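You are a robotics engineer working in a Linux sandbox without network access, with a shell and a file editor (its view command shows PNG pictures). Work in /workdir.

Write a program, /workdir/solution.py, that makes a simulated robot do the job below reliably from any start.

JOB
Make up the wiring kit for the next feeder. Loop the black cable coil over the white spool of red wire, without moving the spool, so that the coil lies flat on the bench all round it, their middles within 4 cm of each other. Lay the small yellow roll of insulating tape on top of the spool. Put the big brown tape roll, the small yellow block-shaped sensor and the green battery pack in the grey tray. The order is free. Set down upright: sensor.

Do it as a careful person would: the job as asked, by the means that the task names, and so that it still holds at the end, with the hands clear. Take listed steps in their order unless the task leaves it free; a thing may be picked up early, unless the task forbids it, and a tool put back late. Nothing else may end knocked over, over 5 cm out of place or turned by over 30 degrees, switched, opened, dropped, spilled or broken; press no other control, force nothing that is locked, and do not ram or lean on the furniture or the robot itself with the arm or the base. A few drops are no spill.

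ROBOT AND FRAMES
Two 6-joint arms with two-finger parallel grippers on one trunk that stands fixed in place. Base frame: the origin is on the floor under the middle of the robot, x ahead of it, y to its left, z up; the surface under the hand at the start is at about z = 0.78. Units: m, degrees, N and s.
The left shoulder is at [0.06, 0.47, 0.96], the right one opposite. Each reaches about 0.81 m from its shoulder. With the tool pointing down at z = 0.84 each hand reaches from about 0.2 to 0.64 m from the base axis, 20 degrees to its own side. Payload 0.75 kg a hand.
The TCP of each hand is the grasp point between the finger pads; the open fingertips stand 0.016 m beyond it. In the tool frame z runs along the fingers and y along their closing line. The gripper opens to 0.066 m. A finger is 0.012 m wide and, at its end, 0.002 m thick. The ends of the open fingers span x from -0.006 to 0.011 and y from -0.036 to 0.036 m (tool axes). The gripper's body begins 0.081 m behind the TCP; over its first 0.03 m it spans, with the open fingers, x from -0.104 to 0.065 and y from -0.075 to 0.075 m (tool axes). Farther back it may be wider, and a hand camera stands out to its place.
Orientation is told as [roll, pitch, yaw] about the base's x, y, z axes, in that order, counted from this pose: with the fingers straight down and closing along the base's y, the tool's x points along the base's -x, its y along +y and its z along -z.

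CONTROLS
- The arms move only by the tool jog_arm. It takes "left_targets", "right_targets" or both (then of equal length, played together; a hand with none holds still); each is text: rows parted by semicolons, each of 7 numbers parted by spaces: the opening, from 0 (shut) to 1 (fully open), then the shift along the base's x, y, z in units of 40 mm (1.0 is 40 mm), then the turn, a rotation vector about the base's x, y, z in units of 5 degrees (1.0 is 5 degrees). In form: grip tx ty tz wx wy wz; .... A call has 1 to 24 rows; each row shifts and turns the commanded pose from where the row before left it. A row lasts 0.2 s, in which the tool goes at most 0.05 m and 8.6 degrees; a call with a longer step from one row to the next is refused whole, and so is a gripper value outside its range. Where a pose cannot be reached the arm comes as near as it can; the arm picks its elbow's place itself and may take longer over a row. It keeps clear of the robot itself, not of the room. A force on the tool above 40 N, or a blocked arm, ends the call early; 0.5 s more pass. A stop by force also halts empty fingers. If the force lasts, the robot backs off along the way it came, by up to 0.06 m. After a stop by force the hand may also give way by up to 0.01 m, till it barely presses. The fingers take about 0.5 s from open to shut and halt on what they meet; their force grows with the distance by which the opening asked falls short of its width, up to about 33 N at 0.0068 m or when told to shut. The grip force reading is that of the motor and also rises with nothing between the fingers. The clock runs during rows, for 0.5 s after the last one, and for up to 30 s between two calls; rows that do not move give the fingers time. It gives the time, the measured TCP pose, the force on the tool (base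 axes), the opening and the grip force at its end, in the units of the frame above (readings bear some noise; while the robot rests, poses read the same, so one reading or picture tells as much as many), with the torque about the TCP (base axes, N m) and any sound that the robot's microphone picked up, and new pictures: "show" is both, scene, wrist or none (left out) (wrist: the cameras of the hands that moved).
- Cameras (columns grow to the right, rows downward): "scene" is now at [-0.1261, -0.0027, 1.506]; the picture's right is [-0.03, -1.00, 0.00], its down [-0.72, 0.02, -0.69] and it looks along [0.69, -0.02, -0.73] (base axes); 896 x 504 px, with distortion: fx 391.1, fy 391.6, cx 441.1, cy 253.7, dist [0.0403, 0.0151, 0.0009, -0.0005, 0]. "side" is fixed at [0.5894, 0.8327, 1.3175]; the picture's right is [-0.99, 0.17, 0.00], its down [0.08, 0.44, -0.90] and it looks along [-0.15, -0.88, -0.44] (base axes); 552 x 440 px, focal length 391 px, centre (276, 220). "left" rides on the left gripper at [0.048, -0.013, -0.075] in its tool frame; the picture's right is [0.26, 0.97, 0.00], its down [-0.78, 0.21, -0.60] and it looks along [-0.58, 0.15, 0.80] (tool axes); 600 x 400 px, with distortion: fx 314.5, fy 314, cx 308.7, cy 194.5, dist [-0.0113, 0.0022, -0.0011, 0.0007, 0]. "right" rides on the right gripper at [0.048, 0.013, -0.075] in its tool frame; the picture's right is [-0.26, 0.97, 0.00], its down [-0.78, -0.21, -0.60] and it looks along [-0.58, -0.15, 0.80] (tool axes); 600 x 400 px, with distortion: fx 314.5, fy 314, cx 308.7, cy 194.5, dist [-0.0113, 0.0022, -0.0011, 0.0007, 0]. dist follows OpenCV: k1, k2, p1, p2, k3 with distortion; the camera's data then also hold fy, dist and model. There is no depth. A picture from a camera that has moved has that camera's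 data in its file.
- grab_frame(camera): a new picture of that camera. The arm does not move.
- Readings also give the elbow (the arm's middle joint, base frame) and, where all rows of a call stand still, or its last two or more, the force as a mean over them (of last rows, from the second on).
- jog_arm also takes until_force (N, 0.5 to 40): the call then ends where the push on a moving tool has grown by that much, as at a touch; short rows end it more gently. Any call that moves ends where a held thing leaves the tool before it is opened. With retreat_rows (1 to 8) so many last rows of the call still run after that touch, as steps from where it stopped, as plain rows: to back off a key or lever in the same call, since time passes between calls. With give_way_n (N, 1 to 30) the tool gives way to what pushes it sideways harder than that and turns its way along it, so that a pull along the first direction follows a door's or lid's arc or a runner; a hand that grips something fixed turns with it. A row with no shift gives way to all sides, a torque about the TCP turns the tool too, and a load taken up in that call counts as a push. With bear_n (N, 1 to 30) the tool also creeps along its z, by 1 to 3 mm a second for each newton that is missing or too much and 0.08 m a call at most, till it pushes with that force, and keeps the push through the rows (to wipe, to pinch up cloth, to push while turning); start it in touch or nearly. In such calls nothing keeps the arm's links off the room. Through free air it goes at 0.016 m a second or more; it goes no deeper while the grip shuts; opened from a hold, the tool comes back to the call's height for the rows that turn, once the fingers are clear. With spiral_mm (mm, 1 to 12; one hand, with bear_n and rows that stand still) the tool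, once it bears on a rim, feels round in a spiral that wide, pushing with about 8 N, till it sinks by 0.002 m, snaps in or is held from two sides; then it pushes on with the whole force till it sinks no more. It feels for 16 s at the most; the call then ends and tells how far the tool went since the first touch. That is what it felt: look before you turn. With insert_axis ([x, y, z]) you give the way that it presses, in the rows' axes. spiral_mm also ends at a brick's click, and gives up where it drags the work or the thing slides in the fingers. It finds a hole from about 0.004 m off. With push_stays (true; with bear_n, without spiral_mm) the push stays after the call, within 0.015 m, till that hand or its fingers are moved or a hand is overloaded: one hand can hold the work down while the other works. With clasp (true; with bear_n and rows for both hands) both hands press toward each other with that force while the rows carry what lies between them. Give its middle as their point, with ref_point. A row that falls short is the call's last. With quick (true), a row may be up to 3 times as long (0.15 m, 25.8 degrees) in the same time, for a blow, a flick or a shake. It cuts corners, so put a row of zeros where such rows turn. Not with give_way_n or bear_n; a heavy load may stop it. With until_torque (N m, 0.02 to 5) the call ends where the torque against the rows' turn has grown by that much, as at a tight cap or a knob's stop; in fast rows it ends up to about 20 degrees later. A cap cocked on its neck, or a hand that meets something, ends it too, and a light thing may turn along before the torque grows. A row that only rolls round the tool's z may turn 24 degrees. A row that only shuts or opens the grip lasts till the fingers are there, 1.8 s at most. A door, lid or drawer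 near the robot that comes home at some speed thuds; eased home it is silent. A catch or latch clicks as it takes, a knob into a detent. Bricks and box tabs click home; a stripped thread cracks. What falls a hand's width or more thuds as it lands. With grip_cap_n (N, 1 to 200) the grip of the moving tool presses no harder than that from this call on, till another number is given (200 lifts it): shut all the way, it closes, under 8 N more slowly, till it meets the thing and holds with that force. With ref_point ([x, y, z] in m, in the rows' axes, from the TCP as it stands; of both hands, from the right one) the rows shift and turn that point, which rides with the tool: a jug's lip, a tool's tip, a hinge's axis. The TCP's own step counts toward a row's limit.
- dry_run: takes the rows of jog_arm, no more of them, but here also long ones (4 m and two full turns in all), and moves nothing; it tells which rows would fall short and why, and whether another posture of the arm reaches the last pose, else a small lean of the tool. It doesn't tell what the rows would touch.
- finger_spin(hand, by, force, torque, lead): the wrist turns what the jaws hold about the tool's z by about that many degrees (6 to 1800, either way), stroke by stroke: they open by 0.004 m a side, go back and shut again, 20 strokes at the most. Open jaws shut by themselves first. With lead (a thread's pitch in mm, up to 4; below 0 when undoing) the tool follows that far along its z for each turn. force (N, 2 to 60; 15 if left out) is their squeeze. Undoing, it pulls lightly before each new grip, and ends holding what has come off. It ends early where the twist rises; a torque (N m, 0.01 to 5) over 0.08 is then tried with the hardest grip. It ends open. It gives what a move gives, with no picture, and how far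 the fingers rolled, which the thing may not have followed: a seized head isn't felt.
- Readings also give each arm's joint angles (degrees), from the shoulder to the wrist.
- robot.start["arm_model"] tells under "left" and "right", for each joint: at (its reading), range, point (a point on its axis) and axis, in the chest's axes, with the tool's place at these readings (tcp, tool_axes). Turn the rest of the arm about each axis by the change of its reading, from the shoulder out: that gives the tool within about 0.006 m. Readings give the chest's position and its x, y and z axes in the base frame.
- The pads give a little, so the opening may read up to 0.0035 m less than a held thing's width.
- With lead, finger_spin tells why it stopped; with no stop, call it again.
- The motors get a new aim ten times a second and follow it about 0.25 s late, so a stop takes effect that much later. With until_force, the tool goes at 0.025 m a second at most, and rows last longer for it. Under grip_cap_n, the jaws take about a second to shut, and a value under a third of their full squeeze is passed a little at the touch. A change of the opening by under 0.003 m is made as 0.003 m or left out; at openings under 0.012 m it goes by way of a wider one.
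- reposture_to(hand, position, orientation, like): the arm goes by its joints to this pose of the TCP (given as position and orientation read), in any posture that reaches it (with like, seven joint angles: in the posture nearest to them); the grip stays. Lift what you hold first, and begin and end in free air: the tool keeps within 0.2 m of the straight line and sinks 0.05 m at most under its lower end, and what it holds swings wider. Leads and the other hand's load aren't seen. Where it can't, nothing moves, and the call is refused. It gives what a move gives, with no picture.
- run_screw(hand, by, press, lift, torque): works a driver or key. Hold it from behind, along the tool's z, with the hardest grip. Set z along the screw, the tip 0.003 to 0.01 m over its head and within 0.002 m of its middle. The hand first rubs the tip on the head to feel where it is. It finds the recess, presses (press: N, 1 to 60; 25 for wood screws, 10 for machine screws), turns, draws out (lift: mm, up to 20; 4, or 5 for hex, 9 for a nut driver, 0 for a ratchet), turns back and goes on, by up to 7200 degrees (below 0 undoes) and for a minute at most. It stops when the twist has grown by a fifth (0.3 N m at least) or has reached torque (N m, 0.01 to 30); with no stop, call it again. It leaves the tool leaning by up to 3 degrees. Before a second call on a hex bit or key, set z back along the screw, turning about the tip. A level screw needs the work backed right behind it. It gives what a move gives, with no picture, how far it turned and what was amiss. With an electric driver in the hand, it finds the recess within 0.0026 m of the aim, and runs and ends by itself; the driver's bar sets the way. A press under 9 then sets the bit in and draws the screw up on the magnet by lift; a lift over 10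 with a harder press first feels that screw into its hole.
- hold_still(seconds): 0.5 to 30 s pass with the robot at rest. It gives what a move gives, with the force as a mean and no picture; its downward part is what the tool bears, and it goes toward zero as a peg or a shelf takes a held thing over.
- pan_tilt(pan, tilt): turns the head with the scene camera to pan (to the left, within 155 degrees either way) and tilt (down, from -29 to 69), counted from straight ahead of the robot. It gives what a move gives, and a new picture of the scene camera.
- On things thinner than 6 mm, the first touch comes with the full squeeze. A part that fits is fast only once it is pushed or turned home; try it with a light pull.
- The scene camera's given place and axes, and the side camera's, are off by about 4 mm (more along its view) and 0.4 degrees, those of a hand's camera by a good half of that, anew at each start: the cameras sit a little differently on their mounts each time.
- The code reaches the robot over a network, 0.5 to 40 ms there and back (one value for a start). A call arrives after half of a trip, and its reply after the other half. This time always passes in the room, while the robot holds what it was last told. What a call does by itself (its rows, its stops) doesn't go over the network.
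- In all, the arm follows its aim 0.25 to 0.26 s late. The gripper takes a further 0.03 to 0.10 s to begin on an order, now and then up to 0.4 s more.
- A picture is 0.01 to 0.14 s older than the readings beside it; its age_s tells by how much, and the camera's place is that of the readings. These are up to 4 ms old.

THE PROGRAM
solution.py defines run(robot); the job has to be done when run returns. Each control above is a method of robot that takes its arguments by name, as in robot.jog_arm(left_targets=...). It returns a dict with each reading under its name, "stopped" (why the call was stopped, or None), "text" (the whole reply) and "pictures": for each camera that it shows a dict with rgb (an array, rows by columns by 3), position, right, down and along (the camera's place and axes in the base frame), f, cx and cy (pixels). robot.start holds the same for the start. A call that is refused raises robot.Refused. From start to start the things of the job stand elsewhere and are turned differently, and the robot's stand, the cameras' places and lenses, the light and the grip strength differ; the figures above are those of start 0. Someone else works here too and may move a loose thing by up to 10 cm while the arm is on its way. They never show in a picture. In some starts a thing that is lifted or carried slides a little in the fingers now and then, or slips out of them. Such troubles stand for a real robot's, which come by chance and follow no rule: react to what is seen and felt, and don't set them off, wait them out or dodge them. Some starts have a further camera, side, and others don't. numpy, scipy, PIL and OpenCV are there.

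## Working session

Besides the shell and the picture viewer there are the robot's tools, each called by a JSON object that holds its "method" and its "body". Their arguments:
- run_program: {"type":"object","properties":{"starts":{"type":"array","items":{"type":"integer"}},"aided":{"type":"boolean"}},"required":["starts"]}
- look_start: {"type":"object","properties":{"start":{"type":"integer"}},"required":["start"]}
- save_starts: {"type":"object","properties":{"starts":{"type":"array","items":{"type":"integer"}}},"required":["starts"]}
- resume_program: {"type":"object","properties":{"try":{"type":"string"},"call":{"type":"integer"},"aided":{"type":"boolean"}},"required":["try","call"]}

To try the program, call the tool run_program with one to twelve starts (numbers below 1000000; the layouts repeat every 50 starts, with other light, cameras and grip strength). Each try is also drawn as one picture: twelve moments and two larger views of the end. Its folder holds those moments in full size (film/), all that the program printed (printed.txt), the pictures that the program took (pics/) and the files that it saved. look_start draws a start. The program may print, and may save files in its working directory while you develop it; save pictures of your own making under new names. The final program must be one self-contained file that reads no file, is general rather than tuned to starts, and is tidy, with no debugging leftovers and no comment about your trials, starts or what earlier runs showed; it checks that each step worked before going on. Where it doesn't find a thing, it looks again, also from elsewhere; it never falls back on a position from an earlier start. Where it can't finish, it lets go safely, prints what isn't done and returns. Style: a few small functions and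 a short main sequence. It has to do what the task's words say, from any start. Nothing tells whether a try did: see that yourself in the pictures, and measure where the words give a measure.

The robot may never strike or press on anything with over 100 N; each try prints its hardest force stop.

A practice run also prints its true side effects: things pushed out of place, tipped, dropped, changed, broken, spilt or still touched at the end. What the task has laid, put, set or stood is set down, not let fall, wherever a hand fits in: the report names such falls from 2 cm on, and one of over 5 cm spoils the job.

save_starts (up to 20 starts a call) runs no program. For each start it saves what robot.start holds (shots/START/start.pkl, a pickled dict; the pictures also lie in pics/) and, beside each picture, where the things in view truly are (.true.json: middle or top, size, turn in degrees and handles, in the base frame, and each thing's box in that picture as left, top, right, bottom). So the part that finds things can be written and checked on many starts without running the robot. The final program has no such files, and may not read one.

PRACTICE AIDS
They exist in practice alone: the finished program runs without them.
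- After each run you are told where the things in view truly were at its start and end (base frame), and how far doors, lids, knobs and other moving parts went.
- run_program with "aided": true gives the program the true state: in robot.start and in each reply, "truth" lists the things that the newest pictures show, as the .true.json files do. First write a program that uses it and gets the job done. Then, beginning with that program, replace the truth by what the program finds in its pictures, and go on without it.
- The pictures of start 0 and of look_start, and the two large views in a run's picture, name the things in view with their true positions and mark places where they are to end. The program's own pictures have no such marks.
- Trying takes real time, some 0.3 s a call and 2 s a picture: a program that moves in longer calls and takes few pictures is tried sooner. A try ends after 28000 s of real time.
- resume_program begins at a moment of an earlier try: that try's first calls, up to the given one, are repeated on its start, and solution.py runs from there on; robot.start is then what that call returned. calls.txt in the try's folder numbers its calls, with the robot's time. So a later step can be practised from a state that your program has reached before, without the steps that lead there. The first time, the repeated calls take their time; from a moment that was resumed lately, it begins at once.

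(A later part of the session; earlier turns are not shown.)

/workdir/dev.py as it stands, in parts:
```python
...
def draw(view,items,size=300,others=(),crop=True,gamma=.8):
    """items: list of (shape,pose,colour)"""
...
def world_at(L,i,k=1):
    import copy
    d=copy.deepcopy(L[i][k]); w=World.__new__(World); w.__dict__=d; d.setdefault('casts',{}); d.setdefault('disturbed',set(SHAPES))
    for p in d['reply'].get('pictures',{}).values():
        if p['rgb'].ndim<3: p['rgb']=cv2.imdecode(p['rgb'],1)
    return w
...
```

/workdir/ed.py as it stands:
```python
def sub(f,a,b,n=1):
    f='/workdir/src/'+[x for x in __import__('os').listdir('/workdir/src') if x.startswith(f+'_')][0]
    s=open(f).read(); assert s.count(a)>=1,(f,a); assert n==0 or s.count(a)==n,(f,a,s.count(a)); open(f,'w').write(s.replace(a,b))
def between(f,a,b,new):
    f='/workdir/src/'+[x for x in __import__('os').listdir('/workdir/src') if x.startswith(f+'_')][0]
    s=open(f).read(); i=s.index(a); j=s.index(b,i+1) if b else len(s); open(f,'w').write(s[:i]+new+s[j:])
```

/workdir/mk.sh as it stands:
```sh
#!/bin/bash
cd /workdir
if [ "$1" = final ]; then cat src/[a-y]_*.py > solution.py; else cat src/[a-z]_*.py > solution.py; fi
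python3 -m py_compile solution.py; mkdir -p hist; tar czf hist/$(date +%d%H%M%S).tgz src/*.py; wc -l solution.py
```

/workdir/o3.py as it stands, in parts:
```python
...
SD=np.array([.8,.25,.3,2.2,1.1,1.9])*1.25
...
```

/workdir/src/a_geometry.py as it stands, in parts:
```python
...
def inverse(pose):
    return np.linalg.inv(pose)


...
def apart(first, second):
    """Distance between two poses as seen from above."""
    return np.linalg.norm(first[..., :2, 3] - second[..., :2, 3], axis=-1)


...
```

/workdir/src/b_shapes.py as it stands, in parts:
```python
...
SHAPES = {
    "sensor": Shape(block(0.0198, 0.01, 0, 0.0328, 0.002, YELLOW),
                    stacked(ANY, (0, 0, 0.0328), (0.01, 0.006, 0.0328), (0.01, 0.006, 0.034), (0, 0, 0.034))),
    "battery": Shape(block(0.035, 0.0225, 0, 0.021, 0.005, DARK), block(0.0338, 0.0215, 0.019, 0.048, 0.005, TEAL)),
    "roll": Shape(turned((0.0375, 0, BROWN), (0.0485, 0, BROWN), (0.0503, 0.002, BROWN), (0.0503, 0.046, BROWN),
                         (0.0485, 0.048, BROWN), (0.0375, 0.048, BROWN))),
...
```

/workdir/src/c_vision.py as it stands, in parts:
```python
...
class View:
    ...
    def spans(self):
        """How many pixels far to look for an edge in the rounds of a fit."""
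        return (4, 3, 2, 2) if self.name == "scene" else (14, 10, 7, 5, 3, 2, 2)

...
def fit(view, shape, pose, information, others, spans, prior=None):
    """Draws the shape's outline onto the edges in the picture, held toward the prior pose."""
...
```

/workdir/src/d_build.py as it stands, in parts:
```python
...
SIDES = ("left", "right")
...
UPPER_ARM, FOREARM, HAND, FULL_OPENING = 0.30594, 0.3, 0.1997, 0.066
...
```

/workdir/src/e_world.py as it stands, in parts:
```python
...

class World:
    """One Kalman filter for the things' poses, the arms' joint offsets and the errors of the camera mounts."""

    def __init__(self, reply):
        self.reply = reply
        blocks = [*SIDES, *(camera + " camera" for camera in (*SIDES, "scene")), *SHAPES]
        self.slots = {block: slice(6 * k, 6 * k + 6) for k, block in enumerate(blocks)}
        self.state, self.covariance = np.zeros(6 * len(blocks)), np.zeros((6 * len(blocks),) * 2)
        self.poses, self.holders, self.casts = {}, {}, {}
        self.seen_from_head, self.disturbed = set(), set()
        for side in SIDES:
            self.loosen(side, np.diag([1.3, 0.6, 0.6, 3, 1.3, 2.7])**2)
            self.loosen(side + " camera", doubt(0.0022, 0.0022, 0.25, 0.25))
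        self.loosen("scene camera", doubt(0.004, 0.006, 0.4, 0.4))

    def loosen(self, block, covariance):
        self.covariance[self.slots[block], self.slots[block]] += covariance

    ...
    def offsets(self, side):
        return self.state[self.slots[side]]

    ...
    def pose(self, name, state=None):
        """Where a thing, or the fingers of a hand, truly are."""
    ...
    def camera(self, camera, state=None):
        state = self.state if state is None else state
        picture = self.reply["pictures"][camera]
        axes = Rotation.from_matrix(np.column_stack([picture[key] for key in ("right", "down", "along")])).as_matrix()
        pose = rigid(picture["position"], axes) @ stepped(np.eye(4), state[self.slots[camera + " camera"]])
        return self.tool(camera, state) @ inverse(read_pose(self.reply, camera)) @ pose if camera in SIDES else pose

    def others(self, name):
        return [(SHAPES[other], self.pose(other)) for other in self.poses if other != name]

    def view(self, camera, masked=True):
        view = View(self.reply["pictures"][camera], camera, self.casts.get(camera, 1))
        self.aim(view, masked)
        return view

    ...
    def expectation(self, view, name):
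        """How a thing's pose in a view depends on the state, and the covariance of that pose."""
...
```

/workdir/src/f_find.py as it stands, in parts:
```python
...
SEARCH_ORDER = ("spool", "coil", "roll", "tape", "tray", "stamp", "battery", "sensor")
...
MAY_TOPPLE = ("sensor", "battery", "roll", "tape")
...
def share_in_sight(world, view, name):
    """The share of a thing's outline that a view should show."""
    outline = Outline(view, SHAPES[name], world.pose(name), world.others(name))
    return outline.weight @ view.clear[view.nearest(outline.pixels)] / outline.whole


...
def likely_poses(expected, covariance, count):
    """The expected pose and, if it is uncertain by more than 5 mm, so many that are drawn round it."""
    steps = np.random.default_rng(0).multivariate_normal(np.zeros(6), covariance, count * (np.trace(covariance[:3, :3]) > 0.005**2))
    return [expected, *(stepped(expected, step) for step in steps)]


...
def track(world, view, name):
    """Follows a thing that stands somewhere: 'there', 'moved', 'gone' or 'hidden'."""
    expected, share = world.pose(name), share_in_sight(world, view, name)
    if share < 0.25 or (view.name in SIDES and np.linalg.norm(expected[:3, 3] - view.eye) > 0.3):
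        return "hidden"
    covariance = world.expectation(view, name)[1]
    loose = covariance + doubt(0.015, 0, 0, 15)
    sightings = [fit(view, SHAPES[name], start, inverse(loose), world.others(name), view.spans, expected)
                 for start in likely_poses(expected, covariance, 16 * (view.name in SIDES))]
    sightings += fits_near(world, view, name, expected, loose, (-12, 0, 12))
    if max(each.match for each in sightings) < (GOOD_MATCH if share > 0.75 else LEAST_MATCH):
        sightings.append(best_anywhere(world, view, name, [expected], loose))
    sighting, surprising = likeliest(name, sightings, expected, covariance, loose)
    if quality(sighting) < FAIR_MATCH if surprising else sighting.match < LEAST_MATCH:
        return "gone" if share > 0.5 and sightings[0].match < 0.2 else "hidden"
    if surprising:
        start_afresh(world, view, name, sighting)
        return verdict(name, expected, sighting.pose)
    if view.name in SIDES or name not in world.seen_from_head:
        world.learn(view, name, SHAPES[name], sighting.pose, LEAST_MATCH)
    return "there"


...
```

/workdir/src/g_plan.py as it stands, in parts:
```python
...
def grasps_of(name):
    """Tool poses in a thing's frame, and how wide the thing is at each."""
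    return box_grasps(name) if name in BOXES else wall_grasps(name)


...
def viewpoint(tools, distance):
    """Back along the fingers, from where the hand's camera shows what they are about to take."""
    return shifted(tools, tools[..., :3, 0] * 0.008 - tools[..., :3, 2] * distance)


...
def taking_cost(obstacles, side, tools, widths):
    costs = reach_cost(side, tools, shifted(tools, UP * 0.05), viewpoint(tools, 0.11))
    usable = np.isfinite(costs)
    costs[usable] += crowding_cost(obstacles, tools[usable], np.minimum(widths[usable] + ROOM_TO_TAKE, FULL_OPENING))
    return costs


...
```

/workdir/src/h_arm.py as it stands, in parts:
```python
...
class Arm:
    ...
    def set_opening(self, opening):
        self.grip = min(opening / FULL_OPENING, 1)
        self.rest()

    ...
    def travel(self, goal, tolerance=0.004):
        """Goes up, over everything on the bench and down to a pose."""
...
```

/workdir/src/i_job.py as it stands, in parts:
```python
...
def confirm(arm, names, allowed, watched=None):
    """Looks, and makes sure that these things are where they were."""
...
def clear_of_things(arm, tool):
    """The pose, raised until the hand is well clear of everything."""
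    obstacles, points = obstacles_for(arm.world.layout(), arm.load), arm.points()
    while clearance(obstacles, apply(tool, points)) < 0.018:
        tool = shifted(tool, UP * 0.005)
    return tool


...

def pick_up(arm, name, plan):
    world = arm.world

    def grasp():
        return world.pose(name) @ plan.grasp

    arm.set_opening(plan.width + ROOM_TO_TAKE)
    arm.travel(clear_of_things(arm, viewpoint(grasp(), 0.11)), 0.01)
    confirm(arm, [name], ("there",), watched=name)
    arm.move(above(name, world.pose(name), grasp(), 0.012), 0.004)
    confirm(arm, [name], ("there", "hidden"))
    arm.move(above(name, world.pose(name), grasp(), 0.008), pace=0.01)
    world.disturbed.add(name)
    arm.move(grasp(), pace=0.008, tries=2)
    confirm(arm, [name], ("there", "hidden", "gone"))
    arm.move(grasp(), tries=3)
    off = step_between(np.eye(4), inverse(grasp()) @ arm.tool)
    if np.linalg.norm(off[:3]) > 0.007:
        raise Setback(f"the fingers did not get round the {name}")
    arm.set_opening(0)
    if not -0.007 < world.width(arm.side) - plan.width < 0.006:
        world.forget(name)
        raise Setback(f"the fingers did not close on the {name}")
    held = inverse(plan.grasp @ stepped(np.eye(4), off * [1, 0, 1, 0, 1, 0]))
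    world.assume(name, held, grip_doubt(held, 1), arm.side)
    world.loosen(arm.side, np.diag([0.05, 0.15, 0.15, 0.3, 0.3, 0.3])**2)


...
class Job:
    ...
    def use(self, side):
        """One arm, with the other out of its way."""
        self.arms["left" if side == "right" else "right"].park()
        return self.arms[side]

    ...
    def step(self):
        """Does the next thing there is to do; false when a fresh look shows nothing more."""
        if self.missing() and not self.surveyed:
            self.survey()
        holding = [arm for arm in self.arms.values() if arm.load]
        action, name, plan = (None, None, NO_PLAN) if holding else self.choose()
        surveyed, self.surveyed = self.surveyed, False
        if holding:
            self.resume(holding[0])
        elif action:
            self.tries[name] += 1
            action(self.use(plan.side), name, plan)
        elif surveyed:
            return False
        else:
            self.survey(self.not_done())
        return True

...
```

```bash
cd /workdir; export OMP_NUM_THREADS=1; cat > o4.py <<'E'
from o3 import *
ims=[]
for want,tt in (('025_start55',0),('025_start55',4),('025_start50',None),('022_start26',None),('025_start54',None),('022_start35',None)):
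  for k,(run,side,name,d,true) in enumerate(C):
    if run!=want or name!='tray': continue
    rng=np.random.default_rng(k)
    w0=world_at([(d,)],0,0); v=w0.view('scene')
    for n in SEARCH_ORDER:
        if n in w0.poses: track(w0,v,n)
    for t in range(12):
        w=copy.deepcopy(w0); off=rng.normal(size=6)*SD; off[0]=-.3*off[3]+.4*off[0]
        if tt is not None and t<tt: continue
        w.state[w.slots[side]]=true-off
        v=w.view(side); e0=w.pose(name); st=w.state.copy(); st[w.slots[side]]=true; tr=v.camera@inverse(w.camera(side,st))@e0; cam0=v.camera.copy()
        sh=share_in_sight(w,v,name); ft=fit(v,SHAPES[name],tr,inverse(w.expectation(v,name)[1]),w.others(name),v.spans[-4:])
        news={n:track(w,v,n) for n in SEARCH_ORDER if n in w.poses}
        e=w.offsets(side)-true; m=e@inverse(w.covariance[w.slots[side],w.slots[side]]+np.eye(6)*.3**2)@e
        if m>25 or news[name]!='there':
            print(run,t,round(m),news,'share',round(sh,2),'true fit',round(ft.match,2),round(ft.shown,2),'e',e.round(1))
            T=v.camera@inverse(cam0)
            ims.append(draw(v,[(SHAPES[name],T@e0,(0,255,255)),(SHAPES[name],T@tr,(0,255,0)),(SHAPES[name],w.pose(name),(0,0,255))],600,w.others(name),crop=False,gamma=.7)); break
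ims+=[ims[0]*0]*(-len(ims)%3)
cv2.imwrite('v/a.png',np.vstack([np.hstack(ims[k:k+3]) for k in range(0,len(ims),3)]))
E
python3 o4.py
```

```text
025_start55 0 62 {'spool': 'hidden', 'coil': 'hidden', 'roll': 'hidden', 'tape': 'hidden', 'tray': 'there', 'stamp': 'hidden', 'battery': 'there', 'sensor': 'hidden'} share 0.49 true fit 0.35 0.53 e [-2.8 -0.5  0.7  5.   1.4 -3.3]
025_start55 4 77 {'spool': 'hidden', 'coil': 'hidden', 'roll': 'hidden', 'tape': 'hidden', 'tray': 'there', 'stamp': 'hidden', 'battery': 'hidden', 'sensor': 'hidden'} share 0.45 true fit 0.34 0.53 e [-3.1 -0.8  0.3  4.2  2.8 -5.9]
025_start50 2 36 {'spool': 'hidden', 'coil': 'hidden', 'roll': 'hidden', 'tape': 'hidden', 'tray': 'moved', 'stamp': 'hidden', 'battery': 'hidden', 'sensor': 'hidden'} share 0.79 true fit 0.33 0.87 e [ 0.1  0.9 -1.   1.3 -2.4 -1.8]
022_start26 4 3 {'spool': 'hidden', 'coil': 'hidden', 'roll': 'hidden', 'tape': 'hidden', 'tray': 'hidden', 'stamp': 'hidden', 'battery': 'there', 'sensor': 'hidden'} share 0.12 true fit 0.1 0.32 e [-1.2  0.2  0.  -0.3 -0.2  0.2]
025_start54 2 3 {'spool': 'hidden', 'coil': 'hidden', 'roll': 'hidden', 'tape': 'hidden', 'tray': 'hidden', 'stamp': 'hidden', 'battery': 'hidden', 'sensor': 'hidden'} share 0.2 true fit 0.26 0.37 e [-0.9  0.1  0.4  4.  -0.1 -1.8]
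022_start35 4 38 {'spool': 'hidden', 'coil': 'hidden', 'roll': 'hidden', 'tape': 'hidden', 'tray': 'there', 'stamp': 'hidden', 'battery': 'there', 'sensor': 'hidden'} share 0.52 true fit 0.69 0.46 e [ 1.4  1.6  0.5 -2.4 -1.7  1.6]
```

View /workdir/v/a.png

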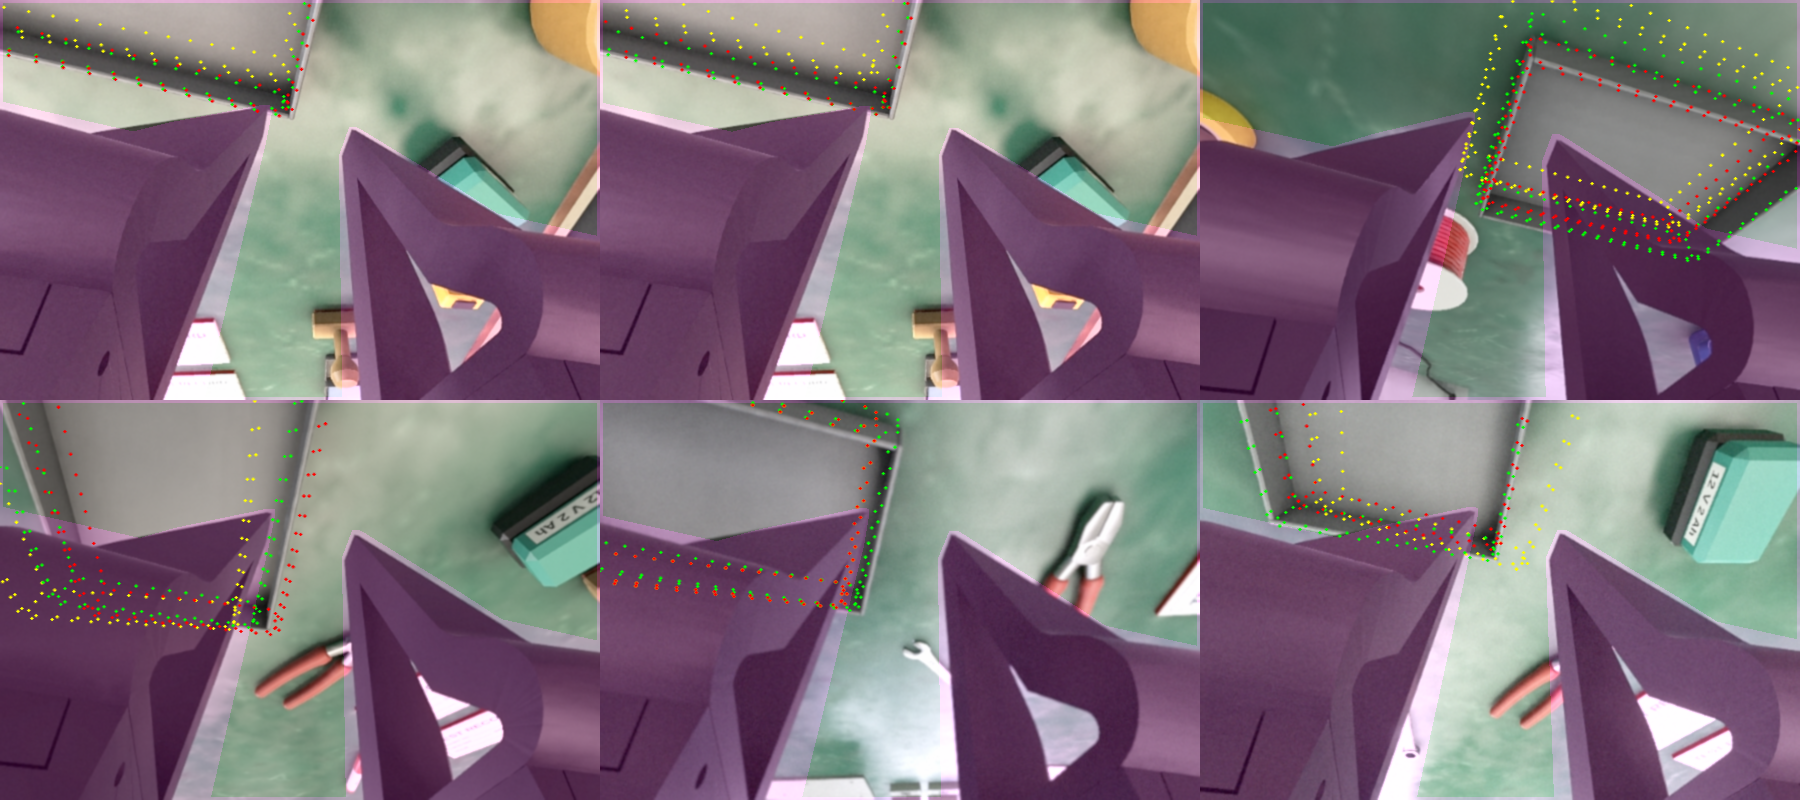

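```bash
cd /workdir; cat src/g_plan.py
```

```text
# ---------------------------------------------------------------- planning

TILTS = (-20, -10, 0, 10, 20, 28, 35, 42, 48)
ROOM_TO_TAKE, ROOM_TO_LEAVE, RUN_UP, COIL_LEAN = 0.022, 0.009, 0.014, 8
RISES = {"coil": 0.105, "tape": 0.035, "tray": 0.045}
Plan = collections.namedtuple("Plan", "cost side grasp width goal")
Goals = collections.namedtuple("Goals", "poses costs")
NO_PLAN = Plan(np.inf, None, None, None, None)


def shortfall(value, wanted, least):
    """A cost that is 0 from the wanted value up, 4 at the least value and endless below that."""
    return np.where(value < least, np.inf, 4 * ramp(value, wanted, least)**2)


def pinches(points, rotations):
    return rigid(points - rotations @ PAD, rotations)


def box_grasps(name):
    """Grasps across the narrow sides of a box, from all round."""
    half_x, half_y, _, _, height, _ = BULKS[name]
    grasps, widths = [], []
    for axes, width in ((np.eye(3), 2 * half_y), (turn("Z", 90), 2 * half_x), (turn("X", 90), height)):
        if width < 0.055:
            flips, tilts, backs = grid((0, 180), np.arange(0, 360, 7.5), (0.005, 0.01) if name == "sensor" else 0.01)
            rotations = axes @ turn("ZY", flips, tilts) @ FINGERS_DOWN
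            grasps.append(pinches(UP * height / 2 - rotations[..., 2] * backs[:, None], rotations))
            widths += [width] * len(tilts)
    return np.concatenate(grasps), np.array(widths)


def wall_grasps(name):
    """Grasps of a ring's or the tray's wall, all the way round."""
    if name == "tray":
        spots = [(x, y, 0.021, 0) for x in np.linspace(-0.07, 0.07, 7) for y in (-0.068, 0.068)]
        spots, width = np.array(spots + [(x, y, 0.021, 90) for x in (-0.098, 0.098) for y in (-0.04, -0.02, 0, 0.02, 0.04)]), 0.005
    else:
        _, _, inside, outside, _, _ = BULKS[name]
        height = {"roll": 0.04, "tape": 0.017, "coil": 0.021}[name]
        spots, width = np.c_[circle((outside - inside) / 2, height, len(YAWS)), YAWS + 90], outside + inside
    spot, flips, tilts = grid(range(len(spots)), (0, 180), {"coil": (-8, 0, 8), "roll": TILTS[:-2]}.get(name, TILTS))
    leans = np.where(flips, -COIL_LEAN, COIL_LEAN) * (name == "coil")
    rotations = turn("ZYX", spots[spot, 3] + flips, -tilts, leans) @ FINGERS_DOWN
    return pinches(spots[spot, :3] + rotations[..., 2] * 0.016 * (name == "roll"), rotations), np.full(len(spot), width)


def grasps_of(name):
    """Tool poses in a thing's frame, and how wide the thing is at each."""
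    return box_grasps(name) if name in BOXES else wall_grasps(name)


def hand_points(opening):
    """Points on the fingers and on the gripper's body, in the tool frame."""
    fingers = []
    for sign in (-1, 1):
        tip, middle, root = finger_sections(FINGER, opening, sign)
        loops = np.vstack([np.linspace(tip, middle, 4), np.linspace(middle, root, 3)[1:]])
        fingers.append(loops.reshape(-1, 3))
    front = np.column_stack(grid(np.linspace(-0.104, 0.065, 6), np.linspace(-0.075, 0.075, 7), -0.081))
    flanks = np.column_stack(grid((-0.104, 0.065), np.linspace(-0.075, 0.075, 5), (-0.111, -0.14)))
    camera = np.column_stack(grid(0.055, (-0.03, 0, 0.03), -0.068))
    return np.vstack(fingers), np.vstack([front, flanks, camera])


def footprint(name, rest):
    """Points that cover a thing as seen from above, a little over its foot."""
    hull = cv2.convexHull(apply(rest, SHAPES[name].corners)[:, :2].astype(np.float32))[:, 0]
    ends = zip(hull, np.roll(hull, 1, 0))
    rim = np.vstack([np.linspace(a, b, int(np.linalg.norm(b - a) / 0.008) + 1, endpoint=False) for a, b in ends])
    rings = [rim] + [rim.mean(0) + (rim[::3] - rim.mean(0)) * k for k in (0.8, 0.58, 0.25)[:2 if name == "coil" else 3]]
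    return np.pad(np.vstack(rings), ((0, 0), (0, 1)), constant_values=0.018)


def clearance(obstacles, points):
    distances = [distance_to(name, pose, points).min(-1) for name, pose in obstacles]
    return np.min([np.ones(points.shape[:-2]), *distances], axis=0)


def obstacles_for(layout, name):
    return [(other, pose) for other, pose in layout.items() if other != name]


def viewpoint(tools, distance):
    """Back along the fingers, from where the hand's camera shows what they are about to take."""
    return shifted(tools, tools[..., :3, 0] * 0.008 - tools[..., :3, 2] * distance)


def reach_cost(side, tools, *others):
    """How awkward tool poses are, together with the other poses that go with them."""
    leaning = ((180 - tilt_of(tools)) / 45)**2 + 2 * np.maximum(tools[:, 2, 0], 0)**2
    return leaning + 0.4 * shortfall(joint_margin(joints_for(side, np.stack([tools, *others]))).min(0), 14, 0)


def crowding_cost(obstacles, tools, openings):
    """How near the hand comes to the bench, to other things and to the robot's trunk at these tool poses."""
    cost = np.zeros(len(tools))
    for opening in np.unique(openings):
        chosen = openings == opening
        fingers, body = (apply(tools[chosen], points) for points in hand_points(opening))
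        cost[chosen] = (shortfall(clearance(obstacles, fingers), 0.011, 0.001)
                        + shortfall(fingers[..., 2].min(-1) - BENCH, 0.004, 0.002)
                        + shortfall(np.minimum(clearance(obstacles, body), body[..., 2].min(-1) - BENCH - 0.01), 0.025, 0.002)
                        + shortfall(body[..., 0].min(-1), 0.16, 0.125))
    return cost


def taking_cost(obstacles, side, tools, widths):
    costs = reach_cost(side, tools, shifted(tools, UP * 0.05), viewpoint(tools, 0.11))
    usable = np.isfinite(costs)
    costs[usable] += crowding_cost(obstacles, tools[usable], np.minimum(widths[usable] + ROOM_TO_TAKE, FULL_OPENING))
    return costs


def best_placing(layout, name, side, grasps, widths, costs, goals, arrivals=None):
    """The best pairing of one of the grasps with one of the goals; the tool may arrive elsewhere than it ends."""
    grasp, goal = grid(np.flatnonzero(np.isfinite(costs)), np.flatnonzero(np.isfinite(goals.costs)))
    if not len(grasp):
        return NO_PLAN
    tools = goals.poses[goal] @ grasps[grasp]
    hovers = shifted(tools if arrivals is None else goals.poses[goal] @ arrivals[grasp], UP * RISES.get(name, 0.065))
    total = costs[grasp] + goals.costs[goal] + reach_cost(side, tools, hovers)
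    total += np.sum(((joints_for(side, tools) - joints_for(side, layout[name] @ grasps)[grasp]) / 200)**2, -1)
    plan = NO_PLAN
    for batch in np.array_split(np.argsort(total), len(total) // 1500 + 1)[:8]:
        if total[batch[0]] + 1 < plan.cost:
            total[batch] += crowding_cost(obstacles_for(layout, name), tools[batch], widths[grasp[batch]] + ROOM_TO_LEAVE)
            k = batch[total[batch].argmin()]
            plan = best_of(plan, Plan(total[k], side, grasps[grasp[k]], widths[grasp[k]], goals.poses[goal[k]]))
    return plan


def best_of(*plans):
    return min(plans, key=lambda plan: plan.cost)


def plan_move(layout, name, goals, holds=None):
    """The best hand, grasp and goal for a thing that stands somewhere."""
    grasps, widths = holds or grasps_of(name)
    costs = {side: taking_cost(obstacles_for(layout, name), side, layout[name] @ grasps, widths) for side in SIDES}
    return best_of(*(best_placing(layout, name, side, grasps, widths, costs[side], goals) for side in SIDES))


def cheapest(poses, costs, groups, count):
    """The cheapest few goals of each group."""
    kept = np.concatenate([np.flatnonzero(groups == group)[np.argsort(costs[groups == group])[:count]]
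                           for group in np.unique(groups)])
    kept = kept[np.isfinite(costs[kept])]
    return Goals(poses[kept], costs[kept])


def varied(goals, variants, costs=0):
    """Each goal with each of the variants, which are poses in the goal's own frame."""
    return Goals((goals.poses[:, None] @ variants).reshape(-1, 4, 4), (goals.costs[:, None] + costs + np.zeros(len(variants))).ravel())


def resting(name, pose):
    """A thing at the origin, resting on the face that is lowest in this pose."""
    rest = set_on(name, rigid((0, 0, 0), pose[:3, :3]), 0)
    level = rest[:3, 0] if abs(rest[2, 0]) < 0.5 else rest[:3, 2]
    return standing(0, 0, 0, -bearing(level)) @ centred(name, rest)


def bench_goals(layout, name, rest):
    """Free places on the bench, where both arms are at ease."""
    x, y = grid(np.arange(0.29, 0.5, 0.025), np.arange(-0.33, 0.34, 0.03))
    places = standing(x, y, BENCH)
    obstacles = obstacles_for(layout, name) + [("coil", layout["spool"])] * ("spool" in layout and name != "coil")
    rim = footprint(name, rest)
    rim = np.vstack([rim, circle(np.linalg.norm(rim[:, :2], axis=1).max(), 0.018)])
    costs = shortfall(clearance(obstacles, apply(places, rim)), 0.04, 0.006) + apart(places, layout[name])
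    return varied(cheapest(places, costs, np.round(y / 0.15), 5), standing(0, 0, 0, YAWS) @ rest)


def stopover_goals(layout, name, goals):
    """Places on the bench from which one of the hands brings a thing to its goals with ease."""
    (grasps, widths), rest = grasps_of(name), resting(name, layout[name])
    on_bench = crowding_cost([], shifted(rest, [0.5, 0, BENCH]) @ grasps, widths)
    last = best_of(*(best_placing(layout, name, side, grasps, widths, on_bench, goals) for side in SIDES))
    poses, costs = bench_goals(layout, name, rest)
    if last.goal is None:
        return Goals(poses, costs + np.inf)
    widths = np.full(len(poses), last.width)
    return Goals(poses, costs + taking_cost(obstacles_for(layout, name), last.side, poses @ last.grasp, widths) + last.cost + 2)


def loading_shoulder(tray):
    return SHOULDERS["left" if tray[1, 3] > -0.005 else "right"]


def roll_berth(tray):
    """The roll's place in the tray's frame: at the end that is farther from the arm that loads it."""
    shoulder = apply(inverse(tray), loading_shoulder(tray)[None])[0]
    return standing(-0.039 * np.sign(shoulder[0]), 0, TRAY_FLOOR)


def tray_goals(layout, name, packed):
    """Free places in the tray that leave room for what is still to come."""
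    tray, berth = layout["tray"], roll_berth(layout["tray"])
    rest = resting(name, layout[name] if name == "battery" else np.eye(4))
    obstacles = [(other, pose) for other, pose in obstacles_for(layout, name) if apart(pose, tray) < 0.12]
    if name != "roll":
        obstacles.append(("berth", layout["roll"] if "roll" in packed else tray @ berth))
    x, y, yaws = grid(np.arange(-0.08, 0.081, 0.004), np.arange(-0.048, 0.049, 0.004), 0 if name in ROUND else YAWS[:12])
    places = tray @ standing(x, y, TRAY_FLOOR, yaws)
    costs = shortfall(clearance(obstacles, apply(places, footprint(name, rest))), 0.011, 0.002)
    if name == "roll":
        costs += np.interp(np.abs(x - berth[0, 3]), (0, 0.012, 0.09), (0, 1.5, 2.5)) * (len(packed) < 2)
    elif not {"sensor", "battery"} & set(packed):
        costs += ramp(np.abs(y), 0.045 if name == "sensor" else 0.03, 0.01) * 3
    groups, count, turns = (np.round(x / 0.012), 8, YAWS) if name in ROUND else (yaws, 30, np.array([0, 180]))
    return varied(cheapest(places, costs, groups, count), standing(0, 0, 0, turns) @ rest)


def plan_nudge(layout):
    """The plan to push the roll on to its berth with the shut fingertips, if it stands short of it."""
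    roll, tray = layout["roll"], layout["tray"]
    way = tray[:3, 0] * (roll_berth(tray) - inverse(tray) @ roll)[0, 3]
    if np.linalg.norm(way) < 0.011:
        return NO_PLAN
    rotations = turn("ZY", *grid(YAWS, np.negative(TILTS))) @ FINGERS_DOWN
    rotations = rotations[rotations[..., 2] @ way >= 0]
    tools = rigid(roll[:3, 3] - unit(way) * (0.052 + RUN_UP) + UP * 0.034 - rotations @ FINGERTIP, rotations)
    goals = Goals(shifted(roll, way + unit(way) * RUN_UP)[None], np.zeros(1))
    return plan_move(layout, "roll", goals, (inverse(roll) @ tools, np.zeros(len(tools))))


def spool_top_goals(layout):
    return Goals(standing(*layout["spool"][:2, 3], BENCH + SPOOL_HEIGHT, YAWS), np.zeros(len(YAWS)))


def round_spool_goals(layout):
    x, y = grid(*[np.arange(-0.012, 0.013, 0.004)] * 2)
    places = standing(layout["spool"][0, 3] + x, layout["spool"][1, 3] + y, BENCH)
    others = [(name, pose) for name, pose in obstacles_for(layout, "coil") if apart(pose, layout["spool"]) > 0.04]
    costs = (shortfall(clearance(others, apply(places, footprint("coil", np.eye(4)))), 0.008, 0.001)
             + shortfall(0.017 - np.hypot(x, y), 0.017, 0.004))
    heights, yaws = grid((0, 0.008, 0.016), YAWS)
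    return varied(cheapest(places, costs, 0 * x, 16), standing(0, 0, heights, yaws), heights * 100)


def tray_trouble(layout, trays):
    """What it costs to leave the tray at these poses: it may be in the coil's way, or far from the arm that loads it."""
    gap = distance_to("coil", layout["spool"], apply(trays, footprint("tray", np.eye(4)))).min(-1)
    far = np.linalg.norm((trays @ roll_berth(layout["tray"]))[..., :2, 3] - loading_shoulder(layout["tray"])[:2], axis=-1)
    return (np.maximum(0.008 - gap, 0) / 0.005)**2 + (np.maximum(far - 0.675, 0) / 0.02)**2


def tray_shift_goals(layout):
    """Places for the tray that are still well within its own place."""
    home = layout["tray"]
    x, y, yaws = grid(*[np.arange(-0.04, 0.041, 0.005)] * 2, np.arange(-20, 21, 5))
    trays = standing(home[0, 3] + x, home[1, 3] + y, BENCH, yaw_of(home) + yaws)
    room = clearance(obstacles_for(layout, "tray"), apply(trays, footprint("tray", np.eye(4))))
    costs = (tray_trouble(layout, trays) + shortfall(0.0395 - np.hypot(x, y), 0.0395, 0) / 4 + (yaws / 25)**2
             + shortfall(room, 0.012, 0.003))
    return cheapest(trays, costs, yaws, 8)


KIT, OTHER_BOX = ("roll", "sensor", "battery"), {"sensor": "battery", "battery": "sensor"}
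BASES = {"tape": "spool", "coil": "spool", "roll": "tray", "sensor": "tray", "battery": "tray"}


def is_in_place(layout, name):
    if not {name, BASES[name]} <= set(layout):
        return False
    pose, base = layout[name], layout[BASES[name]]
    foot = apply(pose, SHAPES[name].corners)[:, 2].min() - BENCH
    if name == "tape":
        return apart(pose, base) < 0.02 and abs(foot - SPOOL_HEIGHT) < 0.01
    if name == "coil":
        return apart(pose, base) < 0.028 and foot < 0.01 and tilt_of(pose) < 6
    inside = outside_rectangle(apply(inverse(base) @ pose, SHAPES[name].corners)[:, :2], TRAY_INSIDE).max() < 0.004
    return inside and foot < 0.014 and (name != "sensor" or tilt_of(pose) < 10)


def is_toppled(layout, name):
    return name == "sensor" and tilt_of(layout[name]) > 60


def goals_for(layout, name):
    """Where a thing is to go next; a sensor that lies is first stood up on the bench, a quarter turn at a time."""
    if is_toppled(layout, name):
        goals = bench_goals(layout, name, resting(name, rigid(rotation=turn("X", 90 * (tilt_of(layout[name]) > 135)))))
        leans = np.array([[0, 16, -16, 0, 0], [0, 0, 0, 16, -16]])
        return varied(goals, rigid(UP * 0.004 * leans.any(0)[:, None], turn("XY", *leans)), leans.any(0))
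    if name in KIT:
        return tray_goals(layout, name, [other for other in KIT if other != name and is_in_place(layout, other)])
    return spool_top_goals(layout) if name == "tape" else round_spool_goals(layout)


def plan_box(layout, name, goals, plan_to, worst=15):
    """Of the plans for each side of the tray and each way round, the one that leaves the other box the easiest way in."""
    def total(plan):
        after = {**layout, name: plan.goal}
        return np.inf if plan.goal is None else plan.cost + min(best_route(after, OTHER_BOX[name], plan_move).cost, worst)

    local = inverse(layout["tray"]) @ goals.poses
    groups = 2 * (local[:, 1, 3] > 0) + (np.abs(local[:, 0, 0]) > 0.7)
    plans = [plan_to(layout, name, Goals(goals.poses, np.where(groups == group, goals.costs, np.inf))) for group in range(4)]
    return min([NO_PLAN, *plans], key=total)


def best_route(layout, name, plan_to):
    """The plan to a thing's goal or, where that is too awkward, to a stopover on the bench."""
    if not {name, BASES[name]} <= set(layout):
        return NO_PLAN
    goals = goals_for(layout, name)
    if OTHER_BOX.get(name) in layout and not is_in_place(layout, OTHER_BOX[name]) and not is_toppled(layout, name):
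        direct = plan_box(layout, name, goals, plan_to)
    else:
        direct = plan_to(layout, name, goals)
    return direct if direct.cost < 7 else best_of(direct, plan_to(layout, name, stopover_goals(layout, name, goals)))
```

```bash
cd /workdir; export OMP_NUM_THREADS=1; cat > e1.py <<'E'
from ed import *
sub('f','''uncertain by more than 5 mm, so many''','''uncertain by more than 8 mm, so many''')
sub('f','0.005**2))','0.008**2))')
sub('f','covariance, 16 * (view.name in SIDES))','covariance, 12 * (view.name in SIDES))')
sub('e','''            self.loosen(side, np.diag([1.3, 0.6, 0.6, 3, 1.3, 2.7])**2)''','''            self.loosen(side, OFFSET_DOUBT)''')
sub('e','''class World:''','''OFFSET_DOUBT = np.diag([1.3, 0.6, 0.6, 3, 1.3, 2.7])**2


class World:''')
sub('i','''def pick_up(''','''def get_bearings(arm, name):
    """Before an awkward job on a thing: learns the joints' offsets anew from the small thing that is easiest to get at."""
    layout = arm.world.layout()
    tools = np.concatenate([layout[mark] @ grasps_of(mark)[0] for mark in MAY_TOPPLE if mark in layout])
    costs = taking_cost(layout.items() & set(), arm.side, tools, np.zeros(len(tools))) + 10 * apart(tools, layout[name])
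    if np.isfinite(costs.min()):
        arm.set_opening(FULL_OPENING)
        arm.travel(clear_of_things(arm, viewpoint(tools[costs.argmin()], 0.11)), 0.01)
        arm.world.loosen(arm.side, OFFSET_DOUBT / 2)
        confirm(arm, [name], ("there", "hidden", "gone"))


def pick_up(''')
sub('i','layout.items() & set()','[]')
sub('i','''            self.tries[name] += 1
            action(self.use(plan.side), name, plan)
''','''            arm = self.use(plan.side)
            self.tries[name] += 1
            if name == "tray" or self.tries[name] in (4, 6):
                get_bearings(arm, name)
            action(arm, name, plan)
''')
E
python3 e1.py; ./mk.sh; grep -l "PLAN tray" runs/02[2-6]*/out.txt runs/03*/out.txt | sed 's/.*start//; s/\/.*//' | awk '{print $1%50}' | sort -n | uniq | tr '\n' ' '
```

```text
1813 solution.py
0 2 3 4 5 7 9 12 17 22 25 26 29 31 34 35 
```

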